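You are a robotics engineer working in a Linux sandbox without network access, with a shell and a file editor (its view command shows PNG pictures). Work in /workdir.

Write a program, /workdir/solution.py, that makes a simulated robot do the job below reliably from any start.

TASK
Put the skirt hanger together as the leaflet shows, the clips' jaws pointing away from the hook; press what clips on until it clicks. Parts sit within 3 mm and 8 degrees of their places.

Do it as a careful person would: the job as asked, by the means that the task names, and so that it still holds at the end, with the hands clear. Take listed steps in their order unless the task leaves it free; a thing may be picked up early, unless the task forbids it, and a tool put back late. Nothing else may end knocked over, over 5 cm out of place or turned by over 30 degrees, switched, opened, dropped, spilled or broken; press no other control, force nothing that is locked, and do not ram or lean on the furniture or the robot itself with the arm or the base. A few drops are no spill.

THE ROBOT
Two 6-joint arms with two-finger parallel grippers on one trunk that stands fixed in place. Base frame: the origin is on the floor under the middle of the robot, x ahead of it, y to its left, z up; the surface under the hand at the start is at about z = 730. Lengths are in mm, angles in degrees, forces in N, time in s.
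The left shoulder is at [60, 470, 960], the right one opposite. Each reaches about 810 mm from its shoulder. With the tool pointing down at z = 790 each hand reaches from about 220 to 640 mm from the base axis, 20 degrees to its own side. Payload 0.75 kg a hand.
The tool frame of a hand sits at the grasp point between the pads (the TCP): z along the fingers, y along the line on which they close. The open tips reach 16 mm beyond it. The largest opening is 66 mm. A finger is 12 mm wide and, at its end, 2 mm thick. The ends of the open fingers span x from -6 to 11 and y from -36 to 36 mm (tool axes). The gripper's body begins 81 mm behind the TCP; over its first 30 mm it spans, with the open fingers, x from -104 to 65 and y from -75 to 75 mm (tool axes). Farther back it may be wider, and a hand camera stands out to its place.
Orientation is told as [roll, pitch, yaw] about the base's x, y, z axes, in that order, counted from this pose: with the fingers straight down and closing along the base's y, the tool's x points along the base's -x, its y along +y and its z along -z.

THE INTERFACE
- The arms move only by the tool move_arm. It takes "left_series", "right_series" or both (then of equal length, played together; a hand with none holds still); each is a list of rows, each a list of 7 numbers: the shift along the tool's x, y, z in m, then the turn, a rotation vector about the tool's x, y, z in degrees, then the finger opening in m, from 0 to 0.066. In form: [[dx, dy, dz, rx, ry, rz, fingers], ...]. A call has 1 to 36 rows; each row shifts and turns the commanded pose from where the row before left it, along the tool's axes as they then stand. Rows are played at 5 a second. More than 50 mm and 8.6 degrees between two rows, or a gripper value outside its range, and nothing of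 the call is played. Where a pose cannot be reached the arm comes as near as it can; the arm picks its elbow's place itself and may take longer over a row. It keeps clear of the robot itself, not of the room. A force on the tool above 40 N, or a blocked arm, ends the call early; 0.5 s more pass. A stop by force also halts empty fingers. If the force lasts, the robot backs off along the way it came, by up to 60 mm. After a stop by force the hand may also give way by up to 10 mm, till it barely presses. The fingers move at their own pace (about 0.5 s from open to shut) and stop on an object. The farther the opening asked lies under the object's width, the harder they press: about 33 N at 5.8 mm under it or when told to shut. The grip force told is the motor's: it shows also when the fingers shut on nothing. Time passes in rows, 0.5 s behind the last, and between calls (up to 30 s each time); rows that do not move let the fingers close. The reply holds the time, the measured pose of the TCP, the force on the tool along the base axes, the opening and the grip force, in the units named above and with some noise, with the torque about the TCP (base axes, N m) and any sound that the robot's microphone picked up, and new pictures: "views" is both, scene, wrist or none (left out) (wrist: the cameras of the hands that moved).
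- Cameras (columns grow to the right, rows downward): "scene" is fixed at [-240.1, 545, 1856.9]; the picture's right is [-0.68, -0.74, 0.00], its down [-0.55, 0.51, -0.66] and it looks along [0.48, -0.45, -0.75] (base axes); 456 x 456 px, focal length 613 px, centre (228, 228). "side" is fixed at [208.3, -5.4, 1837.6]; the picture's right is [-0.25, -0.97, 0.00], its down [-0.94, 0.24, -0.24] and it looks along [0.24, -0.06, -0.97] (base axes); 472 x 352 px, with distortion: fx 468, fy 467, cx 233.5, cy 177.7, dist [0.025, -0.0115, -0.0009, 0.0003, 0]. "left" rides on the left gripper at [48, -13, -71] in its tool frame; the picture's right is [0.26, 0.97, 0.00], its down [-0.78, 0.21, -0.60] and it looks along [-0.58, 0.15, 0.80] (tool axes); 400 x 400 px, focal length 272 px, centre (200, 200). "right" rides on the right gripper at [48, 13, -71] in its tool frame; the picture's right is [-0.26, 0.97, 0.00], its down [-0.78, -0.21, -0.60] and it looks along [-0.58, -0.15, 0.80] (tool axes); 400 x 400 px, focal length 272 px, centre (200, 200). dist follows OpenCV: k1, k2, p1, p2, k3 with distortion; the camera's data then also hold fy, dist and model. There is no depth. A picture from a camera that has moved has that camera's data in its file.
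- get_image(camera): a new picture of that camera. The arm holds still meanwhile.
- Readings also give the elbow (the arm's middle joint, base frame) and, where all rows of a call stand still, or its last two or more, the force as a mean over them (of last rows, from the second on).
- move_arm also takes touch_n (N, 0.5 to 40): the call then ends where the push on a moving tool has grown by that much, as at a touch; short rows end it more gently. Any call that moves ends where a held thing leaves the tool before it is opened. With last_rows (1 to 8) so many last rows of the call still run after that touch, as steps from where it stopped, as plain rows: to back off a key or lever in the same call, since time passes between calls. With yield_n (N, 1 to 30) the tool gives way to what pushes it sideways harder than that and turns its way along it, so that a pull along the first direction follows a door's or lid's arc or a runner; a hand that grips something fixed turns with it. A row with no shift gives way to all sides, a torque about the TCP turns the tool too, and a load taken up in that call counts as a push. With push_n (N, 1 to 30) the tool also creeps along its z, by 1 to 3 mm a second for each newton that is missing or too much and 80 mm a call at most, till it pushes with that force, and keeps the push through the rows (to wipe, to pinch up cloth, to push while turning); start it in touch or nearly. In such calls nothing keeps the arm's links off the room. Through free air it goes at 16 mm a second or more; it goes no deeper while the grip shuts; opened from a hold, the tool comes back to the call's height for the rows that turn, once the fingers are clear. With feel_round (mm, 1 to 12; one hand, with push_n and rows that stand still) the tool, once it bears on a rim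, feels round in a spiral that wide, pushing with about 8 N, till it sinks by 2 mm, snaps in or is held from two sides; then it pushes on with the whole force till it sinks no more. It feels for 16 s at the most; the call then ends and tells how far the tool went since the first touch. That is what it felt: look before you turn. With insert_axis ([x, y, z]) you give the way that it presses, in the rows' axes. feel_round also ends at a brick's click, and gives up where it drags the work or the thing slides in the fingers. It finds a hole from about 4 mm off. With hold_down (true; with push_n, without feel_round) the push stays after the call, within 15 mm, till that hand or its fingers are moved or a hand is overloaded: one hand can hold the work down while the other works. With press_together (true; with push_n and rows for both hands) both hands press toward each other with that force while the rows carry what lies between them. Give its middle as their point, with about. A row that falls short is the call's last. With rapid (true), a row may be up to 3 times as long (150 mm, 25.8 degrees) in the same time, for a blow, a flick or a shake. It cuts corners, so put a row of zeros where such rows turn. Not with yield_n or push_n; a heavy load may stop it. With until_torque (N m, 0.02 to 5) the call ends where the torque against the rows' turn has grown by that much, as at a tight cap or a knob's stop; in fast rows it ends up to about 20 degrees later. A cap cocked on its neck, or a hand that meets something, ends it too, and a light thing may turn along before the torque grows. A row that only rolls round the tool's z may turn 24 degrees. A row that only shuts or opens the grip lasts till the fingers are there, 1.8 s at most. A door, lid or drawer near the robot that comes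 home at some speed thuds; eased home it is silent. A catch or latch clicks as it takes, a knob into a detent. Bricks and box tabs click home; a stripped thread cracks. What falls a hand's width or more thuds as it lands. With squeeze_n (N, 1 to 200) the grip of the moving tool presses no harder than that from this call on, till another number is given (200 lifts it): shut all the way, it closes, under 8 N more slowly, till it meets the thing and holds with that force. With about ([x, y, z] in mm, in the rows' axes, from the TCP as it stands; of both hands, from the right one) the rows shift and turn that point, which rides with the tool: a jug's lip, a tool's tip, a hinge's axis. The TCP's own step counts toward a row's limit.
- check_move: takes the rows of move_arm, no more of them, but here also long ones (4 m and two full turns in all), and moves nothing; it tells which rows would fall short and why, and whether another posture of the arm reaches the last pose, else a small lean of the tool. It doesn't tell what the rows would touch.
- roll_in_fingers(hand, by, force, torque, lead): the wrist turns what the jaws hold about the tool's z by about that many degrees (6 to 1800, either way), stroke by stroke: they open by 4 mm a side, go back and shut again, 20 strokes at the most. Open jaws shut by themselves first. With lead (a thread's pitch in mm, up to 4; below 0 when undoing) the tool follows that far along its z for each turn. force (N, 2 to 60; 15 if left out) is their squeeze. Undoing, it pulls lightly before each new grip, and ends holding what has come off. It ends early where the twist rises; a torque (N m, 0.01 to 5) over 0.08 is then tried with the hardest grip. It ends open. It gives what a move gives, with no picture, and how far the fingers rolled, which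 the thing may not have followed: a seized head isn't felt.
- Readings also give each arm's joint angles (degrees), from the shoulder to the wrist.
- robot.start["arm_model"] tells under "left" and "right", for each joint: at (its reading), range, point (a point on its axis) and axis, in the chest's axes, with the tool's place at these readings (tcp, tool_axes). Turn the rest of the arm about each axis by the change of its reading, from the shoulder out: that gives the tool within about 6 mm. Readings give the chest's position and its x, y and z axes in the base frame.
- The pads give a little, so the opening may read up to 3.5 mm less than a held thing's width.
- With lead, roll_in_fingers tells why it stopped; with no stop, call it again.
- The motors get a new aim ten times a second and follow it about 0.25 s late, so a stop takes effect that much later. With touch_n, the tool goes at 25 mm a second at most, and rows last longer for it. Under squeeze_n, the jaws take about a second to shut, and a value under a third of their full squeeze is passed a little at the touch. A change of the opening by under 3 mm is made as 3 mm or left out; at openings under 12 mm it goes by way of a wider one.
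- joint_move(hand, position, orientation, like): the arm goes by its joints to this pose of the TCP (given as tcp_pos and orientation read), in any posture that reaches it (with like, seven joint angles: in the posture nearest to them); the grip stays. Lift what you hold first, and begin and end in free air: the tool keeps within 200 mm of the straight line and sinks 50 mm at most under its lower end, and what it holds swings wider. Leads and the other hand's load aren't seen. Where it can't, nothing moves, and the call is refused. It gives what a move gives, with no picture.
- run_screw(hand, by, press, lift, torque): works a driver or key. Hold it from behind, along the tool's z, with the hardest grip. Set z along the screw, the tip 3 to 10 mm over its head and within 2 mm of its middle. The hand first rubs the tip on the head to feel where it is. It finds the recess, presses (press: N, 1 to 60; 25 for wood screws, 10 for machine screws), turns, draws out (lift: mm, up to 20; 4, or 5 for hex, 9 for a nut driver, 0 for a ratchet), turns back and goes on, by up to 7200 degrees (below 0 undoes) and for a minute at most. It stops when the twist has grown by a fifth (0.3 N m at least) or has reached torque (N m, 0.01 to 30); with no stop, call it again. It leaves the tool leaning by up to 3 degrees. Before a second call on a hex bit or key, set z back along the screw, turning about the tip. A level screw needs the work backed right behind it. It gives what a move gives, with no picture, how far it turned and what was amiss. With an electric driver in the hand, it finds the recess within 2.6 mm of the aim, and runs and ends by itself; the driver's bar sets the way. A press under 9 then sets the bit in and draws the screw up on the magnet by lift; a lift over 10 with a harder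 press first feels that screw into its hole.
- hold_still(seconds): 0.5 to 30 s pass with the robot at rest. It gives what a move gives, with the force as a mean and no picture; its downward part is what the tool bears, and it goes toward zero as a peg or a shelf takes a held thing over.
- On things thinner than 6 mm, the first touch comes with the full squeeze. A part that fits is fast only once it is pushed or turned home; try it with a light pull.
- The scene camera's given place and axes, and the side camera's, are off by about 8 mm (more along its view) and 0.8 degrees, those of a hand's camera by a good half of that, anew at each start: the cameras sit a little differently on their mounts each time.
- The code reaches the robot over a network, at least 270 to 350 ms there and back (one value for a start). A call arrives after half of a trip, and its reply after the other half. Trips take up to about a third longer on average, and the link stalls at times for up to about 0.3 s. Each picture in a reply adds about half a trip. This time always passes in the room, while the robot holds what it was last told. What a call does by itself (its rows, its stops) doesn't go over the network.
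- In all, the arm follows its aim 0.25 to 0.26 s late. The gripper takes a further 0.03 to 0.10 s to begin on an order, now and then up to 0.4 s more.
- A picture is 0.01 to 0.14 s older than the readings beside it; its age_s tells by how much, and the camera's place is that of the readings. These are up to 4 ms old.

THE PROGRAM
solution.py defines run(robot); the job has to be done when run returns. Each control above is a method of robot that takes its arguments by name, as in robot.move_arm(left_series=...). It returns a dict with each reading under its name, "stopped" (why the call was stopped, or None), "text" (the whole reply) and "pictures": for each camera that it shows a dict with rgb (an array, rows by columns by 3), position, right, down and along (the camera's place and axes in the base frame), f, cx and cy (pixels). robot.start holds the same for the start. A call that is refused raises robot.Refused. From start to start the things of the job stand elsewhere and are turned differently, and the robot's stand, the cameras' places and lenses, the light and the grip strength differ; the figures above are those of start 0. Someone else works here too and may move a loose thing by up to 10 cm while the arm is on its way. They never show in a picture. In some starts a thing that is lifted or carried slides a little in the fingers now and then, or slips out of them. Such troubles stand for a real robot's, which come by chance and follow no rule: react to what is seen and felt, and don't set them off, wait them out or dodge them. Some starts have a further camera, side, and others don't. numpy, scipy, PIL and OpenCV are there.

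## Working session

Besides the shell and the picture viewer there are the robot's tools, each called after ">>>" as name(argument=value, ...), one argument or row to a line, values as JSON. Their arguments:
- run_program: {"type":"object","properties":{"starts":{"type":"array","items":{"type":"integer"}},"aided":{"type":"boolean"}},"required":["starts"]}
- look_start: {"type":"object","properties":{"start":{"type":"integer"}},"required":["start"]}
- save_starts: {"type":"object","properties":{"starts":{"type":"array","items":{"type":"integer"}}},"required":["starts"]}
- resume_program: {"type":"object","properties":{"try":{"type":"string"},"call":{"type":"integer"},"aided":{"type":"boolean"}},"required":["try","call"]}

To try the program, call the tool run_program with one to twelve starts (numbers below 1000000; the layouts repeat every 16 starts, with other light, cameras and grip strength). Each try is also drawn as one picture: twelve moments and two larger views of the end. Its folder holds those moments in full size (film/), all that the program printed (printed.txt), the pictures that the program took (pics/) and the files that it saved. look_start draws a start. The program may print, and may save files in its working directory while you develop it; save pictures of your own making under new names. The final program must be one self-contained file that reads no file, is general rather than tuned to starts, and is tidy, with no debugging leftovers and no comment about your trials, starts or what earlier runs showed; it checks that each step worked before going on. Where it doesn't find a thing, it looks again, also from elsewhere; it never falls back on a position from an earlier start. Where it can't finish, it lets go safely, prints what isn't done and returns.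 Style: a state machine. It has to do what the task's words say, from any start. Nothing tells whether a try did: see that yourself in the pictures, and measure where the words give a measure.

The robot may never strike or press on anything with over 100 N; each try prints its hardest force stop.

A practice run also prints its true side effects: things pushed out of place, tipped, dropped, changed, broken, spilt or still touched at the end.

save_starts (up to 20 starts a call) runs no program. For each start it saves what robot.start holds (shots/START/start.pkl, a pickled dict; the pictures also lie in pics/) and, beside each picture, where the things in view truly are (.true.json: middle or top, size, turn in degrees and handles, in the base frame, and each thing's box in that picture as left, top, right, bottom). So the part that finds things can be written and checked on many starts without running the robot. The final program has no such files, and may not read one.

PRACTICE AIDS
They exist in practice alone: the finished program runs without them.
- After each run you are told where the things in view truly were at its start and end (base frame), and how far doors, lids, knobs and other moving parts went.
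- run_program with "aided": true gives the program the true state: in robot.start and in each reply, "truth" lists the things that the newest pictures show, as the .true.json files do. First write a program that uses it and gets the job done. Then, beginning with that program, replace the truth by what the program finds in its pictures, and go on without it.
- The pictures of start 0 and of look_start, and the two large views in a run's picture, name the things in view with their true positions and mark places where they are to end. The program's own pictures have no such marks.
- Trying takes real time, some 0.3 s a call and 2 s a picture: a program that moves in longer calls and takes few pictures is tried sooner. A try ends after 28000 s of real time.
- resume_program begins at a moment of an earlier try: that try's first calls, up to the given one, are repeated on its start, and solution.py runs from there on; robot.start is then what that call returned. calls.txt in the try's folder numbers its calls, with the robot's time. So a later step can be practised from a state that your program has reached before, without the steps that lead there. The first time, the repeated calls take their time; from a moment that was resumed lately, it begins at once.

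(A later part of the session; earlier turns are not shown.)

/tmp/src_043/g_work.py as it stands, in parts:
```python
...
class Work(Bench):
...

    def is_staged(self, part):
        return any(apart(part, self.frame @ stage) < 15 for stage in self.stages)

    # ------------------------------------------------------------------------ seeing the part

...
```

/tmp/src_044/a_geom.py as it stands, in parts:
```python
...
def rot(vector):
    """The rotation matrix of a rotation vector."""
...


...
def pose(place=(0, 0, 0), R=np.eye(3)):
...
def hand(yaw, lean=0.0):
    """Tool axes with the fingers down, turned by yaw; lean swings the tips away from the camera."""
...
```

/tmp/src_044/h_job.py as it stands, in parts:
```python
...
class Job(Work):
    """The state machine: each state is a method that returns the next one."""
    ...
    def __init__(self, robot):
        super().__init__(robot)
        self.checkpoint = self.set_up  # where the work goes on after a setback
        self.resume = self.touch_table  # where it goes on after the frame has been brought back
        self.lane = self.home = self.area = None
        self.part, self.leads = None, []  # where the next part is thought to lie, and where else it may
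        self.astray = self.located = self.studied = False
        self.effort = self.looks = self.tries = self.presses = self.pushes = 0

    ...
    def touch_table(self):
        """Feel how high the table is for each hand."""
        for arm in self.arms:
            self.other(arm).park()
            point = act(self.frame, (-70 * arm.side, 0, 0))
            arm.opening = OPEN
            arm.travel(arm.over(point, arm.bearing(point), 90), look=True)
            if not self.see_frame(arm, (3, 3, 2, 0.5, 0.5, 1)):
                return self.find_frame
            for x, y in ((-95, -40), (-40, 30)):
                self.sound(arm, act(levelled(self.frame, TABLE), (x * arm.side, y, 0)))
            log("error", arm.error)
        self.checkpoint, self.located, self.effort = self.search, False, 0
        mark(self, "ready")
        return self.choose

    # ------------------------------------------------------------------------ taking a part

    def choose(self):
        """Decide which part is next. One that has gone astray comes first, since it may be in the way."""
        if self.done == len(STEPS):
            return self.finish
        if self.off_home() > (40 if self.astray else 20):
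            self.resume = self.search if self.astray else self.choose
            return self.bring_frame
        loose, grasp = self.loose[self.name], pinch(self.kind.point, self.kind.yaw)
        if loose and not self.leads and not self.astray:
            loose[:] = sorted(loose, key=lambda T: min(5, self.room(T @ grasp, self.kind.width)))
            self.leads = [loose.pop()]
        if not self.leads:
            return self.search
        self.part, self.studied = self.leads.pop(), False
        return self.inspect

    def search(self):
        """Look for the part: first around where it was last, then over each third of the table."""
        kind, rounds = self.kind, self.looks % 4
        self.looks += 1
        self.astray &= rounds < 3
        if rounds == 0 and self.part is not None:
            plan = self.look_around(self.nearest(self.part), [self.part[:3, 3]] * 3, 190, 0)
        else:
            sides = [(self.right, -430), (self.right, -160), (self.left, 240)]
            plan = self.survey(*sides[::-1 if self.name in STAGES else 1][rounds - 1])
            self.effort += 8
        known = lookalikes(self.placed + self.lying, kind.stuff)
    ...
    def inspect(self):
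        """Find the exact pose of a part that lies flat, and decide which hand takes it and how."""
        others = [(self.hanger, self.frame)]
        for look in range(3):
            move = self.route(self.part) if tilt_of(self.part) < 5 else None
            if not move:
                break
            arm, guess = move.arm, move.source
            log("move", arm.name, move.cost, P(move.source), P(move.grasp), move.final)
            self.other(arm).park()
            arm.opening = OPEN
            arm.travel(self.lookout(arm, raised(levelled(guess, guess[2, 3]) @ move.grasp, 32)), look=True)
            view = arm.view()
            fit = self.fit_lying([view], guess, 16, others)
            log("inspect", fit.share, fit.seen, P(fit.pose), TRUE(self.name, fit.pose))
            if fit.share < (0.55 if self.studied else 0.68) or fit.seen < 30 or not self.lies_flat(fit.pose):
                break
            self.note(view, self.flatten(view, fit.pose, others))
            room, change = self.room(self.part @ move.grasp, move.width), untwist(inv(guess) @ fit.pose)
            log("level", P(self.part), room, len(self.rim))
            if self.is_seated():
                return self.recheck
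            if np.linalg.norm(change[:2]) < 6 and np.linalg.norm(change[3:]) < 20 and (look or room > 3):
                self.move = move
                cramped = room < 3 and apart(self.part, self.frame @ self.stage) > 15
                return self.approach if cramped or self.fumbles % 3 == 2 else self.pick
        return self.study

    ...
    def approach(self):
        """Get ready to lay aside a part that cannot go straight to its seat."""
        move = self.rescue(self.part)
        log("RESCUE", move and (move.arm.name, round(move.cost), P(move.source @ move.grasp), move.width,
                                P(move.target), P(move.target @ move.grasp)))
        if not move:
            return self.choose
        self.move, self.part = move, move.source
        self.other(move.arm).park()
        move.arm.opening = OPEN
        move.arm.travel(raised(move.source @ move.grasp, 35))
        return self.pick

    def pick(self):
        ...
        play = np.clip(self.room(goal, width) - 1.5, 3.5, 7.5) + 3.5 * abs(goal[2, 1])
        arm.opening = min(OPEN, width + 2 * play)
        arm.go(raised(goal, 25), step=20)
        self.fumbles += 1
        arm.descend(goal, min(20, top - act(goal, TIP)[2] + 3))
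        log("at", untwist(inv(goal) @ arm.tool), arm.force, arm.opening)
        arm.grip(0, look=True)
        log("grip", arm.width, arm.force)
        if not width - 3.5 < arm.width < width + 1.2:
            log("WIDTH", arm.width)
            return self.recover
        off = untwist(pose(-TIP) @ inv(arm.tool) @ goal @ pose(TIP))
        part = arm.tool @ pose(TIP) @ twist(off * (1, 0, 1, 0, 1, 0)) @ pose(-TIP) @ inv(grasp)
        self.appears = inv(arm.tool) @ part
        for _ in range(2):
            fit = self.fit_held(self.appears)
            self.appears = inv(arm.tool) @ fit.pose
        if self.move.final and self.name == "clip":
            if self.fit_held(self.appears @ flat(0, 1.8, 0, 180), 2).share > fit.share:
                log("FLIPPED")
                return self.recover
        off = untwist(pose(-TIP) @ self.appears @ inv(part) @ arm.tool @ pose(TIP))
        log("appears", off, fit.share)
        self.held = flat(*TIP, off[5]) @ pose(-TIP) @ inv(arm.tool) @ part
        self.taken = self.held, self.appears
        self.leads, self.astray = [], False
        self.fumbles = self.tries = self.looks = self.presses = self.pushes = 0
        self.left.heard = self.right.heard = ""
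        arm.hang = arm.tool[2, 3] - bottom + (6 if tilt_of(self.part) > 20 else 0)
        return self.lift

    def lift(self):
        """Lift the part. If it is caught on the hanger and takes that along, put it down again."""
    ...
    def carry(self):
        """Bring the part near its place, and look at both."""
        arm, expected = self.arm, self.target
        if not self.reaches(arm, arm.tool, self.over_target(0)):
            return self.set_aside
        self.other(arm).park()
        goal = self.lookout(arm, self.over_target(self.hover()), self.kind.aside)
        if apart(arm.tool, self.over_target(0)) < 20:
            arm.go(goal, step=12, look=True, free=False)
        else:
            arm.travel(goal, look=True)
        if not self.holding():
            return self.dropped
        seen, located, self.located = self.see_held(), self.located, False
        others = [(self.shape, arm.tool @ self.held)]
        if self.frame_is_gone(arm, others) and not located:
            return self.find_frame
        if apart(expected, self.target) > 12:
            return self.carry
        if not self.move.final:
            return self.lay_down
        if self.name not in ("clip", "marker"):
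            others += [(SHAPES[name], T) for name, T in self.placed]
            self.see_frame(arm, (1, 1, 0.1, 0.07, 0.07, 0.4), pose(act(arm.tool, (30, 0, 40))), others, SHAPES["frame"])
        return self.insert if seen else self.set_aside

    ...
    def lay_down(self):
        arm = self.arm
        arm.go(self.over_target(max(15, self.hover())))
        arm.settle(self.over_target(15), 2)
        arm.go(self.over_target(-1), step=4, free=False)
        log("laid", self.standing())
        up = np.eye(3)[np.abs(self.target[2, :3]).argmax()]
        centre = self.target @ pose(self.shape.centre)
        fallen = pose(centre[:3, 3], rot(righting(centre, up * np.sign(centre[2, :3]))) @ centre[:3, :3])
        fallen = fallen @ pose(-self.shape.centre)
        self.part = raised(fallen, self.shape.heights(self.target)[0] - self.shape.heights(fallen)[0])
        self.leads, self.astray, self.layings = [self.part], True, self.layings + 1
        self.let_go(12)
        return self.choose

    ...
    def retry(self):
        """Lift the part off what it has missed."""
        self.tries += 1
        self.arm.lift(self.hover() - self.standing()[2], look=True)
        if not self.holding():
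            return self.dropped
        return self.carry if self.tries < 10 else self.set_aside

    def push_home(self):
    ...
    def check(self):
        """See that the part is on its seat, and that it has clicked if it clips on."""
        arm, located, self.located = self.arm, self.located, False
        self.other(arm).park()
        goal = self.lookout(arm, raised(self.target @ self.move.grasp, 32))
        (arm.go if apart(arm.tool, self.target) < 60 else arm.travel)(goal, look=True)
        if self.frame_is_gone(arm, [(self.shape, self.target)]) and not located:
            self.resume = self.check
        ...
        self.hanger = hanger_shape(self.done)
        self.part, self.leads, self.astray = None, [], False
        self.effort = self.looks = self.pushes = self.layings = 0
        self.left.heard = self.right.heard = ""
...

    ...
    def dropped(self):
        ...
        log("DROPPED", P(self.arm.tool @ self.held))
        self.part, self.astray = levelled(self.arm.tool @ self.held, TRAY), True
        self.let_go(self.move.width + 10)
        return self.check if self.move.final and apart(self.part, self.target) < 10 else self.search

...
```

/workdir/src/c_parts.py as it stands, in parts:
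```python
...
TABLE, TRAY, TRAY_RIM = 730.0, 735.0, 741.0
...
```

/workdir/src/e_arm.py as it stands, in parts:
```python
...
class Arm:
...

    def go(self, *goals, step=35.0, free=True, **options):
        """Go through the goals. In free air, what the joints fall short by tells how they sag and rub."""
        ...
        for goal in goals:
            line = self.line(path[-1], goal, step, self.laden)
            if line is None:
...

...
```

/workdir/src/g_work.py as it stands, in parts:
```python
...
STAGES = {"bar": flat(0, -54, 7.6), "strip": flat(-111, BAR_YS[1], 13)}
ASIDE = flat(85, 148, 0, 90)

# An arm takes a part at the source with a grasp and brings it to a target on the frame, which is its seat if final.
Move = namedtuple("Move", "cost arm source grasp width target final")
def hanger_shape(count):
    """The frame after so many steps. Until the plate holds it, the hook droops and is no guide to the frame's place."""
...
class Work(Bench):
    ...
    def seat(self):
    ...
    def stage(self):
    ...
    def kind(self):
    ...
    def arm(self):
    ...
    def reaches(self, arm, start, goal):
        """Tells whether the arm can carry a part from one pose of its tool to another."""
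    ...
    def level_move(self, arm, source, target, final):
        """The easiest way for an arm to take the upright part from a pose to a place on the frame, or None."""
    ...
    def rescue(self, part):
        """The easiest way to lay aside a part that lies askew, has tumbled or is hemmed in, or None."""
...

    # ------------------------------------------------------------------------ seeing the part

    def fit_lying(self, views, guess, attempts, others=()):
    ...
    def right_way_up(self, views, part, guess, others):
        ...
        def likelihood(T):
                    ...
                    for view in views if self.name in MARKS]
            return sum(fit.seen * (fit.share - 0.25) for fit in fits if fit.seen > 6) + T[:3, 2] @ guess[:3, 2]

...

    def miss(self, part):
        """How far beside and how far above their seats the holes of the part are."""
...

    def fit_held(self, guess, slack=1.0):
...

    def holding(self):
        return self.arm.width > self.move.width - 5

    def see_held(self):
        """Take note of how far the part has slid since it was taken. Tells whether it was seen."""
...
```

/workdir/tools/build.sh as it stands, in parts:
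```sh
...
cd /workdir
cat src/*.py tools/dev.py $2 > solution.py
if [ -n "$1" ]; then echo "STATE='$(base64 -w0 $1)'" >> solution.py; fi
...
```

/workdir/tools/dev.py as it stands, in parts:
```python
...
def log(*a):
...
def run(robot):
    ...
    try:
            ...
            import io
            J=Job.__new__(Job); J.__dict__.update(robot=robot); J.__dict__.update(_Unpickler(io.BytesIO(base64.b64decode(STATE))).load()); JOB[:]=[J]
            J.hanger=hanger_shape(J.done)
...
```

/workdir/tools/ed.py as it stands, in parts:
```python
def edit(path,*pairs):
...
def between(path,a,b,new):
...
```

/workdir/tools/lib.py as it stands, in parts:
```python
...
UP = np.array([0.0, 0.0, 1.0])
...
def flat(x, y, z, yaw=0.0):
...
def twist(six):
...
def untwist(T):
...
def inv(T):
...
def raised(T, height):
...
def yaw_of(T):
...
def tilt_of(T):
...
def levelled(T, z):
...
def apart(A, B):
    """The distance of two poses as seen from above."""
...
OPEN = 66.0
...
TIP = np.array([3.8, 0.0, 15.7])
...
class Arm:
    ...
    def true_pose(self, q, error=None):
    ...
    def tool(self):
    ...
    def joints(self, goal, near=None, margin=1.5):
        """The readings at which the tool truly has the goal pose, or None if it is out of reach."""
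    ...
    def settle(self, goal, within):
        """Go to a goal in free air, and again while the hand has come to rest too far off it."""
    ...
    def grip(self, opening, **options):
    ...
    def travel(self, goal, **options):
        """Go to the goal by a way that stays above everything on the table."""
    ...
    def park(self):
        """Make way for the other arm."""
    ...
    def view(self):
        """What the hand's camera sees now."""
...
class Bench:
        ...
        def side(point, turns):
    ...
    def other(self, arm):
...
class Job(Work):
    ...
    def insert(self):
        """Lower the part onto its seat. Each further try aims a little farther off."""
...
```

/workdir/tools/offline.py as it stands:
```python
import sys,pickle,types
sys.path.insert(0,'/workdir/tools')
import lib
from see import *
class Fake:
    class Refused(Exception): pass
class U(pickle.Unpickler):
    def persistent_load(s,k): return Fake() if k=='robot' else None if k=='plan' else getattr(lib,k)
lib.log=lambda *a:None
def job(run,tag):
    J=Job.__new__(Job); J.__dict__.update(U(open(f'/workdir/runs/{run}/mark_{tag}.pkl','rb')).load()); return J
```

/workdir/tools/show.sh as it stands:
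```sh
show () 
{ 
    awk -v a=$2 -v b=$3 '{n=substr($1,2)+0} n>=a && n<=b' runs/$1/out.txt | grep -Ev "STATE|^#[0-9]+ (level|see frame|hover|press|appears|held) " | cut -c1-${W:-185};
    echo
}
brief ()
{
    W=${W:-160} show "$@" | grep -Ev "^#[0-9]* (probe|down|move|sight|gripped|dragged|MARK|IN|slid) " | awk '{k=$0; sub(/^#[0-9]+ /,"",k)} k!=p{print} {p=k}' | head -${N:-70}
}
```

```bash
cd /workdir; sed -i 's/fit.seen \* (fit.share - 0.25)/fit.seen * (fit.share - 0.33)/' src/g_work.py; tools/build.sh; cat > tools/_m.py <<'E'
from offline import *
np.set_printoptions(precision=0)
J=job('044_start169','2'); L,R=J.arms
print(L.chain.limits.T,R.chain.limits.T)
for x,z in ((400,900),(460,900),(520,900),(460,960),(520,960),(580,920)):
  for tilt in (52,70):
    for cam in (0,180):
        o=[]
        for a in (L,R):
            Rm=rot((-a.side*tilt,0,0))@hand(90+cam,0)
            T=pose((x,0,z),Rm)@pose(-TIP); q=a.joints(T)
            o.append((Rm[2,0].round(1),None if q is None else q))
        print(x,z,tilt,*o[0],*o[1])
E
python3 tools/_m.py; sed -n 1,102p src/a_geom.py | grep -A4 "^def hand\|^def righting\|^def levelled\|^def tilt_of\|^def apart"
```

```text
[[-175. -104.    2. -175. -105. -175.]
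 [ 175.   70.  178.  175.  126.  175.]] [[-175. -104.    2. -175. -105. -175.]
 [ 175.   70.  178.  175.  126.  175.]]
400 900 52 0.8 [42. 29. 94. 65. 40. 86.] -0.8 [ 41.  30.  92.  67.  41. -98.]
400 900 52 -0.8 [ 43.  29.  93.  63.  40. -92.] 0.8 [41. 30. 93. 69. 41. 79.]
400 900 70 0.9 [ 39.  33. 101.  98.  50.  52.] -0.9 [  38.   33.  100.  101.   50. -132.]
400 900 70 -0.9 [  40.   33.  100.   97.   49. -126.] 0.9 [ 38.  34. 100. 102.  50.  46.]
460 900 52 0.8 [38. 37. 80. 58. 47. 92.] -0.8 [ 37.  38.  77.  61.  48. -93.]
460 900 52 -0.8 [ 38.  37.  78.  57.  47. -86.] 0.8 [37. 38. 78. 62. 47. 85.]
460 900 70 0.9 [35. 40. 87. 89. 52. 62.] -0.9 [  34.   40.   85.   92.   52. -123.]
460 900 70 -0.9 [  35.   40.   86.   88.   52. -117.] 0.9 [33. 41. 86. 93. 53. 56.]
520 900 52 0.8 [34. 47. 61. 52. 54. 99.] -0.8 [ 33.  48.  57.  55.  56. -85.]
520 900 52 -0.8 [ 35.  47.  59.  51.  55. -79.] 0.8 [33. 48. 59. 56. 55. 93.]
520 900 70 0.9 [31. 49. 69. 81. 56. 73.] -0.9 [  30.   49.   67.   84.   56. -112.]
520 900 70 -0.9 [  32.   49.   69.   80.   55. -106.] 0.9 [30. 50. 68. 85. 56. 67.]
460 960 52 0.8 [ 38.  33.  76.  51.  51. 102.] -0.8 [ 37.  33.  73.  54.  52. -83.]
460 960 52 -0.8 [ 38.  33.  74.  50.  52. -76.] 0.8 [37. 33. 74. 56. 52. 95.]
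460 960 70 0.9 [35. 34. 85. 83. 52. 72.] -0.9 [  34.   34.   83.   86.   53. -113.]
460 960 70 -0.9 [  35.   34.   85.   82.   52. -107.] 0.9 [33. 34. 84. 87. 53. 66.]
520 960 52 0.8 [ 34.  44.  56.  47.  60. 108.] -0.8 [ 33.  45.  52.  50.  61. -77.]
520 960 52 -0.8 [ 35.  44.  53.  46.  60. -70.] 0.8 [ 33.  45.  54.  51.  60. 101.]
520 960 70 0.9 [31. 44. 68. 76. 57. 81.] -0.9 [  30.   44.   65.   79.   57. -103.]
520 960 70 -0.9 [ 32.  43.  67.  75.  57. -97.] 0.9 [30. 44. 66. 80. 57. 75.]
580 920 52 0.8 None -0.8 None
580 920 52 -0.8 None 0.8 None
580 920 70 0.9 [28. 60. 43. 70. 61. 90.] -0.9 [ 27.  62.  39.  73.  62. -94.]
580 920 70 -0.9 [ 29.  60.  41.  70.  61. -88.] 0.9 [27. 62. 40. 74. 62. 84.]
def tilt_of(T):
    return np.degrees(np.arccos(np.clip(T[2, 2], -1, 1)))


def levelled(T, z):
    return flat(T[0, 3], T[1, 3], z, yaw_of(T))


def righting(T, direction):
    """The smallest turn, as a rotation vector, that makes a direction of a pose point up."""
    direction = T[:3, :3] @ direction
    return np.degrees(np.arccos(np.clip(direction[2], -1, 1))) * unit(np.cross(direction, UP))

--
def apart(A, B):
    """The distance of two poses as seen from above."""
    return np.linalg.norm(A[:2, 3] - B[:2, 3])


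def hand(yaw, lean=0.0):
    """Tool axes with the fingers down, turned by yaw; lean swings the tips away from the camera."""
    return rot((0, 0, yaw)) @ rot((0, -lean, 0)) @ HAND_DOWN
```

```bash
cd /workdir; awk '{n=substr($1,2)+0} n>=286 && n<=436' runs/045_start173/out.txt | grep -E "probe|down|press |IN|CHECK|held|laid| at |move" | cut -c1-110 | head -90
```

```text
#288 held 0.83 168.93 [-0.29 -0.01  0.26  0.09  0.18 -0.  ] 16.7
#292 probe [ 0.84 -1.35  7.19 -0.32 -0.2   0.05] [-2.4 -2.  12. ]
#294 held 0.83 169.0 [-0.3   0.01  0.14  0.23  0.16  0.07] 16.7
#301 probe [ 0.38  1.08  1.55  0.16 -0.14  0.14] [ 0.5 -0.4  3.2]
#302 down [ 1.23  0.52  1.23  0.06 -0.14  0.14] [-4.8 -5.7  9.5]
#302 STATE press strip
#303 press [ 1.56 -0.58  1.18 -0.14 -0.15  0.13] [-5.1 -3.4 14.6]
#304 press [ 1.66 -0.69  0.74  0.05 -0.03  0.04] [-3.7 -2.8 18.5]
#305 press [ 1.82 -0.59 -0.81 -0.06 -0.02  0.02] [ 1.  -0.3 22. ]
#306 press [ 1.96 -0.58 -2.06 -0.13 -0.33 -0.17] [ 2.  -0.1 22.6]
#309 held 0.85 169.65 [-1.56  0.   -2.47  0.16  0.01 -0.17] 16.7
#317 probe [ 0.22 -0.73  2.9  -0.43 -0.33  0.26] [-3.8 -3.1  3. ]
#318 down [-0.34 -0.09  1.48 -0.05 -0.09  0.06] [-5.2 -3.2  7.4]
#318 STATE press strip
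#319 press [-0.26 -0.24  1.32  0.04  0.02 -0.04] [-3.6 -2.4 13.5]
#320 press [-0.14 -0.25  1.11  0.07 -0.18 -0.33] [ 0.  -1.1 20.1]
#321 press [-0.34 -0.17  0.6   0.06 -0.16 -0.53] [-2.5 -0.9 24.3]
#322 press [-0.21 -0.08  0.46  0.28 -0.26 -0.62] [-2.6 -3.  29.9]
#323 press [-0.21 -0.09  0.26  0.28 -0.25 -0.72] [-1.5 -1.3 35.6]
#326 held 0.84 168.88 [-1.66  0.01 -2.76  0.04 -0.51 -0.53] 16.7
#331 probe [ 0.48  0.96  8.44 -0.15  0.05  0.33] [-2.6 -2.5 14.8]
#333 held 0.85 167.13 [-1.72  0.   -2.7   0.12 -0.15 -0.39] 16.7
#338 probe [ 1.64 -2.55  7.66 -0.5  -0.38 -0.21] [-1.7 -1.3 17.2]
#340 held 0.86 168.02 [-1.74  0.   -2.75  0.25  0.25 -0.28] 16.7
#344 probe [-1.32 -0.36  2.22 -0.15 -0.13 -0.37] [-0.8  0.7  2.1]
#345 down [-1.47 -0.42  1.38 -0.28  0.07 -0.19] [-3.4 -2.1  8.5]
#345 STATE press strip
#346 press [-1.19 -0.53  1.28 -0.25 -0.15  0.12] [-0.9 -1.1 14.2]
#347 press [-1.05 -0.49  1.11 -0.15 -0.15  0.13] [ 1.2  0.1 21.1]
#348 press [-1.   -0.5   1.01 -0.14 -0.26  0.13] [ 0.2 -1.4 26.6]
#349 press [-1.04 -0.62  0.66  0.07 -0.26  0.14] [-1.5 -2.2 33.5]
#350      t=857.4 move_arm STOP stopped in row 5 (right hand): the force on the tool passed its limit at 42 N 
#351 SETBACK press:1902 press_on:1936 bear_down:896 play:819 send:833
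#354 held 0.86 168.42 [-1.76 -0.01 -2.79  0.31 -0.18 -0.13] 16.7
#361 probe [-2.13  0.38  1.91  0.12  0.21 -0.19] [0.  0.3 2.9]
#362 down [-2.02 -0.07  1.58  0.03  0.1  -0.19] [-1.7 -0.5 11.8]
#362 STATE press strip
#363 press [-1.75 -0.13  1.25 -0.05 -0.11 -0.19] [-0.5  0.6 16.4]
#364 press [-1.68 -0.19  1.01 -0.14 -0.32 -0.29] [ 0.3  0.2 23.7]
#365 press [-1.68 -0.19  0.91 -0.14 -0.32 -0.29] [ 0.8  0.9 28.8]
#366 press [-1.59 -0.15  0.84 -0.02 -0.42 -0.38] [ 0.3 -0.6 33.8]
#367 press [-1.89 -0.17  0.33 -0.02 -0.41 -0.48] [ 1.7  1.2 39.8]
#370 held 0.85 168.38 [-1.78 -0.   -2.79  0.23 -0.15 -0.24] 16.7
#379 probe [ 3.87 -6.06  9.66 -1.02 -0.92  0.31] [-3.4 -3.7  4.1]
#381 held 0.83 168.28 [-1.77 -0.   -2.82  0.28 -0.02 -0.22] 16.7
#390 probe [ 4.36 -5.74  9.85 -1.39 -1.11  0.58] [-1.7 -1.3  4. ]
#392 held 0.85 168.1 [-1.74  0.03 -2.95  0.17  0.22 -0.06] 16.7
#401 probe [ 0.47 -2.28  8.48 -0.5  -0.24  0.15] [-2.2 -1.7  7.7]
#403 held 0.84 168.07 [-1.73  0.04 -2.98  0.1   0.31 -0.06] 16.7
#410 probe [ 0.74 -5.85  8.82 -0.95 -0.82 -0.02] [-2.2 -2.2  8.3]
#412 held 0.9 166.26 [-1.87 -0.05 -2.62  0.07  0.64 -0.06] 16.7
#412 STATE lay_down strip
#417 laid [-3.62  1.74  9.93  0.67  0.66  0.02]
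#419 move right 11.95 (358.0 23.7 743.9 y90.8 t0.0) (-0.0 -1.6 18.6 y-90.0 t172.0) True
```

```bash
cd /workdir; python3 - <<'E'
import glob,re,collections
c=collections.Counter()
for r in glob.glob('runs/04[04]_*/out.txt')+glob.glob('runs/038_*/out.txt'):
    n=0
    for l in open(r):
        if 'STATE press strip' in l: n+=1
        if ' IN strip' in l: c[n]+=1; n=0
print(c)
E
python3 - <<'E'
import sys; sys.path.insert(0,'/workdir/tools')
from ed import *
edit('src/g_work.py','''ASIDE = flat(85, 148, 0, 90)
''','''ASIDE = flat(85, 148, 0, 90)
MEETING = np.array([460.0, 0.0, 940.0])  # where a long part that is to be turned over changes hands
''','''    # ------------------------------------------------------------------------ seeing the part
''','''    def hand_over(self, part):
        """The easiest two moves that turn a long part over, and the pose, on end, in which it changes hands."""
        def ways(arm, side, shift, targets):
            for turn, target in product((0, 180), targets):
                axes = rot(20 * np.cross(down, UP)) @ hand(self.kind.yaw + turn)
                grasp = side @ pose(self.kind.point + shift * down, axes) @ pose(-TIP)
                goal = self.frame @ target @ grasp
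                q = arm.joints(raised(goal, MEETING[2] - goal[2, 3]))
                line = q is not None and arm.line(q, meeting @ grasp, level=True)
                if line and arm.joints(goal, margin=4) is not None:
                    yield Move(len(line), arm, part, grasp, self.kind.width, target, False)

        plans = []
        for giver, down in product(self.arms, (self.long_axis, -self.long_axis)):
            axes = np.c_[-UP, (0, -giver.side, 0), (-giver.side, 0, 0)] @ np.array([down, UP, np.cross(down, UP)])
            meeting = pose(MEETING, axes)
            plans += product(ways(giver, self.over, 20, [inv(self.frame) @ part]),
                             ways(self.other(giver), np.eye(4), -20, [self.stage, self.stage @ flat(0, 0, 0, 180)]),
                             [meeting])
        return min(plans, key=lambda plan: plan[0].cost + plan[1].cost, default=None)

    # ------------------------------------------------------------------------ seeing the part
''')
E
tools/build.sh; cat > tools/_m.py <<'E'
from offline import *
np.set_printoptions(precision=0)
def P(T): return '(%.1f %.1f %.1f y%.1f t%.1f)'%(*T[:3,3],yaw_of(T),tilt_of(T))
import time
for run in ('044_start169','044_start168','044_start166'):
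  for tag in '1','3':
    J=job(run,tag); J.hanger=hanger_shape(J.done)
    for spin in (0,180):
        part=J.frame@J.stage@flat(0,0,0,spin)@J.over; t=time.time()
        p=J.hand_over(part)
        if not p: print(run,tag,None); continue
        a,b,M=p
        print(run,J.name,'%.1fs'%(time.time()-t),a.arm.name,a.cost,b.cost,a.arm.joints(part@a.grasp),a.arm.joints(M@a.grasp),b.arm.joints(M@b.grasp),b.arm.joints(J.frame@b.target@b.grasp))
E
python3 tools/_m.py
```

```text
Counter({1: 52})
044_start169 1 None
044_start169 1 None
044_start169 3 None
044_start169 3 None
044_start168 1 None
044_start168 1 None
044_start168 3 None
044_start168 3 None
044_start166 1 None
044_start166 1 None
044_start166 strip 0.4s left 25 22 [ 66.  50.  71. -20.  57.  90.] [34. 39. 84. 93. 52. 65.] [32. 32. 88. 90. 51. 69.] [ 69.  41.  89. -22.  41.  81.]
044_start166 strip 0.4s left 25 22 [ 66.  50.  72. -20.  57. -89.] [  34.   39.   83.   93.   51. -114.] [32. 32. 88. 90. 51. 69.] [ 69.  41.  89. -22.  41.  81.]
```

```bash
cd /workdir; python3 - <<'E'
import sys; sys.path.insert(0,'/workdir/tools')
from ed import *
edit('src/g_work.py','''                q = arm.joints(raised(goal, MEETING[2] - goal[2, 3]))
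                line = q is not None and arm.line(q, meeting @ grasp, level=True)
                if line and arm.joints(goal, margin=4) is not None:
''','''                q = arm.joints(pose(MEETING, goal[:3, :3]))
                line = q is not None and arm.line(q, meeting @ grasp, level=True)
                if line and self.reaches(arm, arm.true_pose(q), goal):
''','MEETING = np.array([460.0, 0.0, 940.0])','MEETING = np.array([440.0, 0.0, 930.0])')
E
tools/build.sh; python3 tools/_m.py
```

```text
044_start169 1 None
044_start169 1 None
044_start169 3 None
044_start169 3 None
044_start168 1 None
044_start168 1 None
044_start168 3 None
044_start168 3 None
044_start166 1 None
044_start166 1 None
044_start166 3 None
044_start166 3 None
```

```bash
cd /workdir; cat > tools/_m2.py <<'E'
from offline import *
np.set_printoptions(precision=0)
for tag in '1','3':
    self=J=job('044_start169',tag); J.hanger=hanger_shape(J.done)
    for arm in J.arms:
      for down in (J.long_axis,-J.long_axis):
        for turn in (0,180):
            axes = np.c_[-UP, (0, arm.side, 0), (arm.side, 0, 0)] @ np.array([down, UP, np.cross(down, UP)]); meeting=pose(MEETING,axes)
            grasp=pose(self.kind.point -20 * down, rot(20 * np.cross(down, UP)) @ hand(self.kind.yaw + turn)) @ pose(-TIP)
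            for spin in (0,180):
                goal=J.frame@J.stage@flat(0,0,0,spin)@grasp
                q=arm.joints(pose(MEETING,goal[:3,:3])); line=q is not None and arm.line(q,meeting@grasp,level=True)
                if spin==0: print(J.name,arm.name,down,turn,goal[:3,2].round(1).tolist(),arm.joints(goal),q,arm.joints(meeting@grasp),line and len(line), q is not None and J.reaches(arm,arm.true_pose(q),goal))
E
python3 tools/_m2.py
```

```text
bar left [1. 0. 0.] 0 [-0.0, -0.3, -0.9] [ 63.  54.  66.  10.  45. -34.] [ 48.  44.  49.  10.  74. -42.] [36. 32. 91. 87. 51. 67.] None True
bar left [1. 0. 0.] 180 [-0.0, -0.3, -0.9] [ 62.  53.  68.  11.  43. 145.] [ 48.  44.  49.  11.  74. 138.] [  37.   32.   90.   86.   51. -111.] None True
bar left [-1. -0. -0.] 0 [0.0, 0.3, -0.9] None None [  37.   32.   90.   86.   51. -111.] False False
bar left [-1. -0. -0.] 180 [0.0, 0.3, -0.9] None None [36. 32. 91. 87. 51. 67.] False False
bar right [1. 0. 0.] 0 [-0.0, -0.3, -0.9] [ 61.  53.  67.  -9.  78. 151.] None [35. 33. 90. 91. 51. 61.] False False
bar right [1. 0. 0.] 180 [-0.0, -0.3, -0.9] [ 61.  55.  65.  -9.  79. -29.] None [  35.   32.   89.   90.   51. -117.] False False
bar right [-1. -0. -0.] 0 [0.0, 0.3, -0.9] [ 47.  32. 113.  36.  25. 103.] [ 46.  45.  48.  15.  74. 131.] [  35.   32.   89.   90.   51. -117.] None True
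bar right [-1. -0. -0.] 180 [0.0, 0.3, -0.9] [ 48.  32. 112.  34.  26. -74.] [ 46.  45.  47.  15.  74. -49.] [35. 33. 90. 91. 51. 61.] None True
strip left [0. 1. 0.] 0 [0.3, 0.0, -0.9] [ 67.  45.  82. -29.  49.  86.] [ 58.  48.  42. -21.  81.  62.] [36. 32. 91. 87. 51. 67.] None True
strip left [0. 1. 0.] 180 [0.3, 0.0, -0.9] None [  58.   48.   42.  -21.   80. -118.] [  36.   31.   91.   86.   51. -111.] None False
strip left [-0. -1. -0.] 0 [-0.3, 0.0, -0.9] None None [  36.   31.   91.   86.   51. -111.] False False
strip left [-0. -1. -0.] 180 [-0.3, 0.0, -0.9] None None [36. 32. 91. 87. 51. 67.] False False
strip right [0. 1. 0.] 0 [0.3, 0.0, -0.9] [ 67.  51.  70. -22.  54.  76.] [ 56.  49.  40. -16.  81.  54.] [35. 32. 90. 91. 52. 61.] None True
strip right [0. 1. 0.] 180 [0.3, 0.0, -0.9] [  68.   51.   71.  -22.   54. -102.] [  56.   49.   40.  -16.   81. -126.] [  35.   32.   89.   90.   51. -118.] None False
strip right [-0. -1. -0.] 0 [-0.3, 0.0, -0.9] None None [  35.   32.   89.   90.   51. -118.] False False
strip right [-0. -1. -0.] 180 [-0.3, 0.0, -0.9] None None [35. 32. 90. 91. 52. 61.] False False
```

```bash
cd /workdir; python3 - <<'E'
import sys; sys.path.insert(0,'/workdir/tools')
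from ed import *
edit('src/g_work.py','''                line = q is not None and arm.line(q, meeting @ grasp, level=True)
''','''                line = q is not None and arm.line(q, meeting @ grasp)
''')
edit('src/e_arm.py','''    def go(self, *goals, step=35.0, free=True, **options):''','''    def go(self, *goals, step=35.0, free=True, level=True, **options):''',
'line = self.line(path[-1], goal, step, self.laden)','line = self.line(path[-1], goal, step, level and self.laden)')
E
tools/build.sh; python3 tools/_m.py
```

```text
044_start169 bar 0.5s left 30 30 [ 64.  62.  48.   8.  53. -29.] [37. 37. 91. 91. 51. 61.] [35. 33. 90. 91. 51. 61.] [ 48.  32. 112.  34.  26. -74.]
044_start169 bar 0.6s left 30 30 [ 64.  62.  48.   8.  53. -29.] [37. 37. 91. 91. 51. 61.] [35. 33. 90. 91. 51. 61.] [ 48.  32. 112.  34.  26. -74.]
044_start169 strip 0.4s left 22 22 [ 63.  48.  76. -27.  50.  80.] [37. 37. 91. 91. 51. 61.] [35. 32. 90. 91. 52. 61.] [ 67.  51.  70. -22.  54.  76.]
044_start169 strip 0.4s left 22 22 [ 64.  48.  77. -28.  49. -99.] [  37.   37.   90.   90.   50. -118.] [35. 32. 90. 91. 52. 61.] [ 67.  51.  70. -22.  54.  76.]
044_start168 bar 0.5s right 29 30 [ 48.  32. 110.  34.  25. -62.] [34. 36. 92. 98. 50. 60.] [36. 32. 90. 91. 47. 67.] [ 63.  58.  56.  13.  46. -32.]
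044_start168 bar 0.5s right 29 30 [ 48.  32. 110.  34.  25. -62.] [34. 36. 92. 98. 50. 60.] [36. 32. 90. 91. 47. 67.] [ 63.  58.  56.  13.  46. -32.]
044_start168 strip 0.4s left 22 22 [ 63.  51.  69. -21.  49.  77.] [37. 37. 90. 96. 47. 60.] [33. 31. 93. 93. 50. 67.] [ 65.  47.  77. -21.  51.  86.]
044_start168 strip 0.4s left 22 22 [  64.   51.   70.  -22.   49. -102.] [  37.   36.   90.   95.   46. -118.] [  33.   30.   92.   92.   50. -112.] [ 65.  47.  77. -21.  50. -93.]
044_start166 bar 0.5s right 31 29 [ 49.  31. 113.  38.  25. -76.] [34. 36. 93. 98. 49. 58.] [34. 33. 89. 93. 51. 66.] [ 64.  56.  60.  11.  45. -19.]
044_start166 bar 0.5s right 31 29 [ 49.  31. 113.  38.  25. -76.] [34. 36. 93. 98. 49. 58.] [34. 33. 89. 93. 51. 66.] [ 64.  56.  60.  11.  45. -19.]
044_start166 3 None
044_start166 3 None
```

```bash
cd /workdir; python3 - <<'E'
import sys; sys.path.insert(0,'/workdir/tools')
from ed import *
g,h='src/g_work.py','src/h_job.py'
edit(g,'MEETING = np.array([440.0, 0.0, 930.0])','MEETING = np.array([420.0, 0.0, 930.0])',
'''    def holding(self):''','''    def note_grip(self, part):
        """Take note of how the part, which was at this pose, sits in the shut fingers. Tells how well that fits."""
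        tips, grasp = self.arm.tool @ pose(TIP), self.move.grasp @ pose(TIP)
        off = untwist(inv(tips) @ part @ grasp) * (1, 0, 1, 0, 1, 0)
        held = self.appears = pose(TIP) @ twist(off) @ inv(grasp)
        for _ in range(2):
            fit = self.fit_held(self.appears)
            self.appears = inv(self.arm.tool) @ fit.pose
        off = untwist(pose(-TIP) @ self.appears @ inv(held) @ pose(TIP))
        log("appears", off, fit.share)
        self.held = flat(*TIP, off[5]) @ pose(-TIP) @ held
        self.taken = self.held, self.appears
        return fit.share

    def is_gripped(self, move):
        return move.width - 3.5 < move.arm.width < move.width + 1.2

    def holding(self):''',
'''    def miss(self, part):''','''    def is_staged(self, part):
        return apart(part, self.frame @ self.stage) < 15

    def miss(self, part):''')
between(h,'''        if not width - 3.5 < arm.width''','''        self.leads, self.astray = [], False
        self.fumbles''','''        if not self.is_gripped(self.move):
            log("WIDTH", arm.width)
            return self.recover
        share = self.note_grip(self.part)
        if self.move.final and self.name == "clip":
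            if self.fit_held(self.appears @ flat(0, 1.8, 0, 180), 2).share > share:
                log("FLIPPED")
                return self.recover
''')
edit(h,'cramped = room < 3 and apart(self.part, self.frame @ self.stage) > 15','cramped = room < 3 and not self.is_staged(self.part)',
'''        """Get ready to lay aside a part that cannot go straight to its seat."""
        move = self.rescue(self.part)
''','''        """Get ready to turn over or lay aside a part that cannot go straight to its seat."""
        if self.name in STAGES and tilt_of(self.part) > 165 and self.is_staged(self.part):
            self.passing = self.hand_over(self.part)
        move = self.passing[0] if self.passing else self.rescue(self.part)
''',
'''        self.part, self.studied = self.leads.pop(), False
''','''        self.part, self.studied, self.passing = self.leads.pop(), False, None
''',
'''            return self.find_frame
        return self.carry

''','''            return self.find_frame
        return self.pass_on if self.passing else self.carry

    def pass_on(self):
        """Hold the part on end, and let the other hand take it from its other side."""
        giver, (_, move, meeting) = self.arm, self.passing
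        giver.travel(pose(MEETING, giver.tool[:3, :3]))
        giver.go(meeting @ self.move.grasp, level=False, look=True)
        if not self.holding():
            return self.dropped
        self.see_held()
        taker, part = move.arm, giver.tool @ self.held
        taker.opening = move.width + 30
        taker.go(part @ move.grasp @ pose(-40 * UP), look=True)
        fit = taker.view().fit(self.shape, part, (4, 4, 4, 1.5, 1.5, 1.5), pose(MEETING))
        log("offered", fit.share, fit.seen, untwist(inv(part) @ fit.pose))
        if fit.share < 0.55:
            return self.swing_back
        taker.settle(fit.pose @ move.grasp @ pose(2 * UP), 1.5)
        taker.grip(0)
        log("taken", taker.width, taker.force, giver.force)
        if self.is_gripped(move):
            self.move, taker.hang, giver.hang = move, giver.hang, None
            self.note_grip(fit.pose)
        return self.swing_back

    def swing_back(self):
        """Draw the empty hand off the part that is held on end, and hold that level again."""
        free = self.other(self.arm)
        free.grip(OPEN)
        if apart(free.tool, self.arm.tool) < 120:
            free.go(free.tool @ pose(-60 * UP), step=15)
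        free.park()
        self.arm.go(pose(MEETING, (self.target @ self.move.grasp)[:3, :3]), level=False)
        return self.carry

''',
'''        self.leads, self.astray, self.layings = [self.part], True, self.layings + 1
''','''        if self.is_upside_down():
            self.part = self.part @ self.over
        self.leads, self.astray, self.layings = [self.part], True, self.layings + 1
''',
'''        return self.carry if self.tries < 10 else self.set_aside
''','''        return self.set_aside if self.tries >= 10 or self.is_upside_down() else self.carry

    def is_upside_down(self):
        """A strip looks the same from both sides, but one that has fallen over does not click."""
        return self.name == "strip" and self.fell and self.presses >= 2
''',
'''        self.part, self.astray = levelled(self.arm.tool @ self.held, TRAY), True
''','''        self.part, self.astray, self.fell = levelled(self.arm.tool @ self.held, TRAY), True, True
''',
'''        self.part, self.leads, self.astray = None, [], False
''','''        self.part, self.leads, self.astray, self.fell = None, [], False, False
''',
'''        self.astray = self.located = self.studied = False
''','''        self.passing = None  # how it is to change hands, if it has to be turned over
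        self.astray = self.fell = self.located = self.studied = False
''',
'''            return self.dropped
        self.arm.lift(max(5''','''            return self.dropped
        if self.arm.tool[2, 3] > MEETING[2] - 50 and self.passing:
            return self.swing_back
        self.arm.lift(max(5''')
edit('tools/dev.py',"J=Job.__new__(Job); J.__dict__.update(robot=robot);","J=Job.__new__(Job); J.__dict__.update(robot=robot,fell=False,passing=None);")
E
cat > exp/flip.py <<'E'


# ---- practice harness: make the program turn a part upside down
_rwu=Job.right_way_up; FAKE={2:'on',3:'on'}; STOP_AT=5
def right_way_up(self,views,part,guess,others):
    if FAKE.get(self.done)=='fake' and self.name=='bar':
        return _rwu(self,views,part,guess@self.over,others)@self.over
    return _rwu(self,views,part,guess,others)
Job.right_way_up=right_way_up
_choose=Job.choose
def choose(self):
    if FAKE.get(self.done)=='on' and self.layings:
        FAKE[self.done]='fake'; log('FAKE on'); self.leads=[self.leads[0]@self.over]; self.fell=True
    return None if self.done>=STOP_AT else _choose(self)
Job.choose=choose
_route=Job.route
def route(self,source):
    if FAKE.get(self.done)=='on' and not self.layings:
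        return self.level_move(self.left,source,self.stage,False)
    return _route(self,source)
Job.route=route
_sb=Job.swing_back
def swing_back(self):
    if FAKE.get(self.done)=='fake' and self.arm is self.passing[1].arm: FAKE[self.done]=None; log('FAKE off')
    return _sb(self)
Job.swing_back=swing_back
E
tools/build.sh; python3 tools/_m.py | cut -c1-60; grep -n "MARK 2 " runs/044_start169/out.txt;  tools/build.sh runs/044_start169/mark_2.pkl exp/flip.py
```

```text
044_start169 bar 0.5s left 29 29 [ 64.  62.  48.   8.  53. -
044_start169 bar 0.5s left 29 29 [ 64.  62.  48.   8.  53. -
044_start169 strip 0.3s left 23 22 [ 63.  48.  76. -27.  50.
044_start169 strip 0.3s left 23 22 [ 64.  48.  77. -28.  49.
044_start168 bar 0.5s right 29 30 [ 48.  32. 110.  34.  25. 
044_start168 bar 0.5s right 29 30 [ 48.  32. 110.  34.  25. 
044_start168 strip 0.3s left 23 22 [ 63.  51.  69. -21.  49.
044_start168 strip 0.4s left 23 22 [  64.   51.   70.  -22. 
044_start166 bar 0.6s right 30 28 [ 49.  31. 113.  38.  25. 
044_start166 bar 0.6s right 30 28 [ 49.  31. 113.  38.  25. 
044_start166 3 None
044_start166 3 None
121:#122 MARK 2 t= 360.4 cpu 20
```

>>> resume_program(
  try="044_start169",
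  call=122,
  aided=true,
)

```text
start 169: the program ran to its end; ended at 1015 s after 256 calls; force stops 0; side effects: none; picture: runs/046_start169/film.png
truly, at the start (base frame, mm): hanger frame middle [408.0, -63.0, 741.0], turned -98.0 degrees; clip bar middle [450.0, 180.0, 748.0], turned 0.0 degrees; clip bar middle [450.0, 223.0, 748.0], turned 0.0 degrees; clip bar middle [450.0, 266.0, 748.0], turned 0.0 degrees; side strip middle [450.0, 310.0, 747.0], turned -90.0 degrees; side strip middle [450.0, 356.0, 747.0], turned -90.0 degrees; skirt clip middle [335.0, -321.0, 745.0], turned -86.0 degrees; skirt clip middle [335.0, -394.0, 745.0], turned -95.0 degrees; skirt clip middle [335.0, -470.0, 745.0], turned -88.0 degrees; skirt clip middle [413.0, -321.0, 745.0], turned -86.0 degrees; skirt clip middle [413.0, -394.0, 745.0], turned -95.0 degrees; skirt clip middle [413.0, -470.0, 745.0], turned -88.0 degrees; hanger hook middle [534.0, -340.0, 746.0], turned -90.0 degrees; head plate middle [472.0, -455.0, 739.0], turned -90.0 degrees; size marker middle [523.0, -455.0, 743.0], turned -90.0 degrees; corner cap middle [595.0, -415.0, 742.0], turned 112.0 degrees
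truly, at the end (base frame, mm): hanger frame middle [375.0, -90.0, 741.0], turned -90.0 degrees; clip bar middle [411.0, -90.0, 743.0], turned -90.0 degrees; clip bar middle [351.0, -91.0, 743.0], turned -90.0 degrees; clip bar middle [290.0, -91.0, 743.0], turned -90.0 degrees; side strip middle [351.0, -225.0, 749.0], turned 91.0 degrees; side strip middle [350.0, 45.0, 749.0], turned -90.0 degrees; skirt clip middle [335.0, -321.0, 745.0], turned -86.0 degrees; skirt clip middle [335.0, -394.0, 745.0], turned -95.0 degrees; skirt clip middle [335.0, -470.0, 745.0], turned -88.0 degrees; skirt clip middle [413.0, -321.0, 745.0], turned -86.0 degrees; skirt clip middle [413.0, -394.0, 745.0], turned -95.0 degrees; skirt clip middle [413.0, -470.0, 745.0], turned -88.0 degrees; hanger hook middle [534.0, -340.0, 746.0], turned -90.0 degrees; head plate middle [472.0, -455.0, 739.0], turned -90.0 degrees; size marker middle [523.0, -455.0, 743.0], turned -90.0 degrees; corner cap middle [595.0, -415.0, 742.0], turned 112.0 degrees
```

```bash
cd /workdir; . tools/show.sh; N=100 W=150 brief 046_start169 0 260 | grep -v " at "; grep -n "STATE pass_on" runs/046_start169/out.txt
```

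```text
#2 inspect 0.93 238.39 (455.9 262.5 744.6 y179.8 t0.5) true(450 266 743 y0 t0)
#6 grip 10.8 [-2.5  2.2  2.3]
#11 laid [-0.9  -0.02  0.39 -0.04  0.2   0.07]
#13 FAKE on
#17 study 3 0.89 275.96 (321.7 -93.3 743.1 y43.1 t179.0) true(317 -91 738 y-90 t0)
#17 RESCUE ('left', 29, '(321.5 -111.4 752.4 y-85.2 t159.6)', 11.8, '(1.2 -53.1 12.4 y127.7 t178.8)', '(19.3 -53.3 21.8 y6.1 t159.4)')
#27 grip 11.0 [-2.3  1.4  2.3]
#31 offered 0.76 214.2 [-1.58 -0.65  1.84  0.11 -1.07  0.3 ]
#33 taken 11.0 [-4.9 -3.9  2.4] [ 6.7 -4.6 -3.9]
#34 FAKE off
#42 laid [-0.24  1.73  4.54  0.27  0.23 -0.38]
#45 inspect 0.81 294.59 (323.0 -91.8 741.8 y-2.1 t179.8) true(318 -90 734 y89 t180)
#48 study 3 0.82 207.3 (322.6 -90.9 742.6 y-57.9 t179.3) true(318 -90 734 y89 t180)
#48 RESCUE ('left', 29, '(322.3 -109.2 751.7 y-87.0 t160.2)', 11.8, '(-0.3 -52.8 12.4 y20.1 t179.4)', '(17.9 -53.1 21.5 y2.8 t160.1)')
#54 grip 10.8 [-4.8 10.9  1.9]
#58 offered 0.81 213.44 [ 2.83  0.39 -0.14 -0.03  1.06 -0.36]
#61 taken 11.0 [1.8 1.6 1.2] [ 7.  -4.9 -4.1]
#71 laid [ 0.55  0.33  1.64 -0.09 -0.29  0.12]
#74 inspect 0.93 300.37 (321.7 -88.3 737.0 y-90.3 t0.2) true(317 -86 738 y-90 t0)
#79 grip 11.0 [1.4 1.7 4.7]
#95 CHECK bar 0.9 [-0.51 -0.66 -0.63 -0.24  0.47 -0.05] true(287 -88 738 y-90 t0)
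#97 inspect 0.82 251.8 (456.0 307.9 743.5 y-90.3 t1.7) true(450 310 743 y-90 t0)
#101 grip 16.8 [ 1.4 -1.1  1.3]
#107 laid [-1.05  1.05  0.86  0.29  0.07  0.03]
#109 FAKE on
#112 study 3 0.99 175.35 (352.5 20.5 753.6 y-33.3 t179.7) true(349 24 744 y-90 t0)
#112 RESCUE ('left', 23, '(370.7 20.4 763.3 y1.2 t160.1)', 18, '(-111.1 -24.1 23.4 y89.9 t179.6)', '(-111.1 -5.8 33.0 y91.8 t160.3)')
#119 grip 16.8 [ 2.7 -2.5  2.3]
#123 offered 0.75 272.78 [ 0.13 -0.37  0.05 -0.74 -1.15  0.15]
#127 taken 16.8 [ 5.2  3.5 -0.2] [ 7.1 -3.5 -4. ]
#128 FAKE off
#136 laid [-1.77  0.23  0.56  0.03  0.39  0.  ]
#139 inspect 0.81 234.8 (352.7 21.4 743.0 y89.6 t0.5) true(347 24 744 y90 t180)
#144 grip 16.8 [ -6.  -10.3   1.4]
#177 laid [-0.64 -0.02  0.24 -0.39  0.01  0.31]
#183 study 3 0.99 180.52 (353.1 19.5 753.3 y-126.6 t179.8) true(349 23 744 y90 t180)
#183 RESCUE ('left', 23, '(364.2 19.5 760.4 y-179.6 t160.2)', 18, '(-110.0 -24.6 23.8 y14.8 t179.7)', '(-110.0 -13.5 30.9 y-90.0 t160.3)')
#188 grip 16.8 [-2.6  4.   3. ]
#192 offered 0.73 274.26 [ 0.01  0.6  -1.03  0.43 -0.54  0.25]
#194 taken 16.8 [-4.8 -3.7  1.6] [ 6.9 -4.8 -3.3]
#203 laid [ 0.12  0.65  0.89  0.08 -0.08 -0.06]
#206 inspect 0.69 238.54 (352.5 20.1 743.3 y89.7 t0.5) true(347 23 744 y-90 t0)
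#210 grip 16.8 [-5.9 -9.7  2.4]
#219      t=950.1 move_arm   {'heard': 'snap'}
#223 CHECK strip 0.83 [-0.77 -0.83  2.87 -0.7   0.14  0.06] true(348 -222 744 y90 t0)
#225 inspect 0.78 251.35 (455.6 353.4 744.7 y89.8 t0.4) true(450 356 743 y-90 t0)
#233 grip 16.8 [2.1 1.  3.8]
#252      t=1008.5 move_arm   {'heard': 'snap'}
#256 CHECK strip 0.87 [ 0.56  0.35  1.79 -0.02 -0.55 -0.04] true(350 45 744 y-90 t0)
#256 END 5 t= 1014.6 cpu 20

29:#28 STATE pass_on bar
55:#55 STATE pass_on bar
119:#120 STATE pass_on strip
188:#189 STATE pass_on strip
```

```bash
cd /workdir; sed -i "s/for tag in '1','3'/for tag in '3',/; s/044_start169/044_start166/" tools/_m2.py; sed -i 's/,level=True)/)/' tools/_m2.py; python3 tools/_m2.py; grep -h "true(.* t[789][0-9])" runs/04[123]_start147/out.txt | cut -c1-120 | head -5;  grep -c "true(.* t[789][0-9])" runs/04[123]_start147/out.txt; head -3 runs/042_start147/calls.txt; sed -n 126,130p runs/042_start147/calls.txt
```

```text
strip left [0. 1. 0.] 0 [0.3, 0.1, -0.9] [ 70.  49.  74. -20.  57.  94.] [ 58.  50.  38. -15.  86.  69.] [36. 30. 94. 96. 50. 63.] 24 False
strip left [0. 1. 0.] 180 [0.3, 0.1, -0.9] None [  58.   50.   38.  -15.   86. -110.] [  36.   29.   94.   95.   50. -115.] 23 False
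strip left [-0. -1. -0.] 0 [-0.3, -0.1, -0.9] [51. 63. 45. 21. 83. 59.] None [  36.   29.   94.   95.   50. -115.] False False
strip left [-0. -1. -0.] 180 [-0.3, -0.1, -0.9] [  52.   62.   47.   21.   82. -121.] None [36. 30. 94. 96. 50. 63.] False False
strip right [0. 1. 0.] 0 [0.3, 0.1, -0.9] [ 69.  41.  89. -22.  41.  81.] [ 56.  39.  58. -12.  69.  54.] [34. 28. 98. 96. 48. 62.] 22 True
strip right [0. 1. 0.] 180 [0.3, 0.1, -0.9] None [  56.   39.   58.  -12.   69. -126.] [  35.   27.   98.   95.   48. -116.] 22 False
strip right [-0. -1. -0.] 0 [-0.3, -0.1, -0.9] [53. 66. 40. 17. 88. 45.] None [  35.   27.   98.   95.   48. -116.] False False
strip right [-0. -1. -0.] 180 [-0.3, -0.1, -0.9] [  53.   64.   43.   17.   86. -135.] None [34. 28. 98. 96. 48. 62.] False False
#184 study 3 0.84 184.87 (328.2 -101.2 732.1 y93.3 t36.4) true(326 -90 738 y-87 t90)
#206 inspect 0.36 304.4 (332.9 -73.7 742.1 y112.6 t179.9) true(331 -88 738 y-86 t90)
#209 study 3 0.68 203.36 (333.3 -90.5 737.8 y-110.9 t179.3) true(331 -88 738 y-86 t90)
#226 inspect 0.5 235.97 (331.3 -93.4 731.0 y93.1 t0.3) true(331 -88 738 y-86 t90)
#229 study 3 0.67 207.96 (333.8 -90.7 734.7 y136.5 t178.4) true(331 -88 738 y-86 t90)
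runs/041_start147/out.txt:0
runs/042_start147/out.txt:0
runs/043_start147/out.txt:19
1 1.0 s joint_move
2 2.0 s joint_move
3 6.7 s move_arm
126 382.3 s move_arm
127 384.2 s move_arm
128 388.8 s move_arm
129 394.2 s move_arm
130 397.1 s move_arm
```

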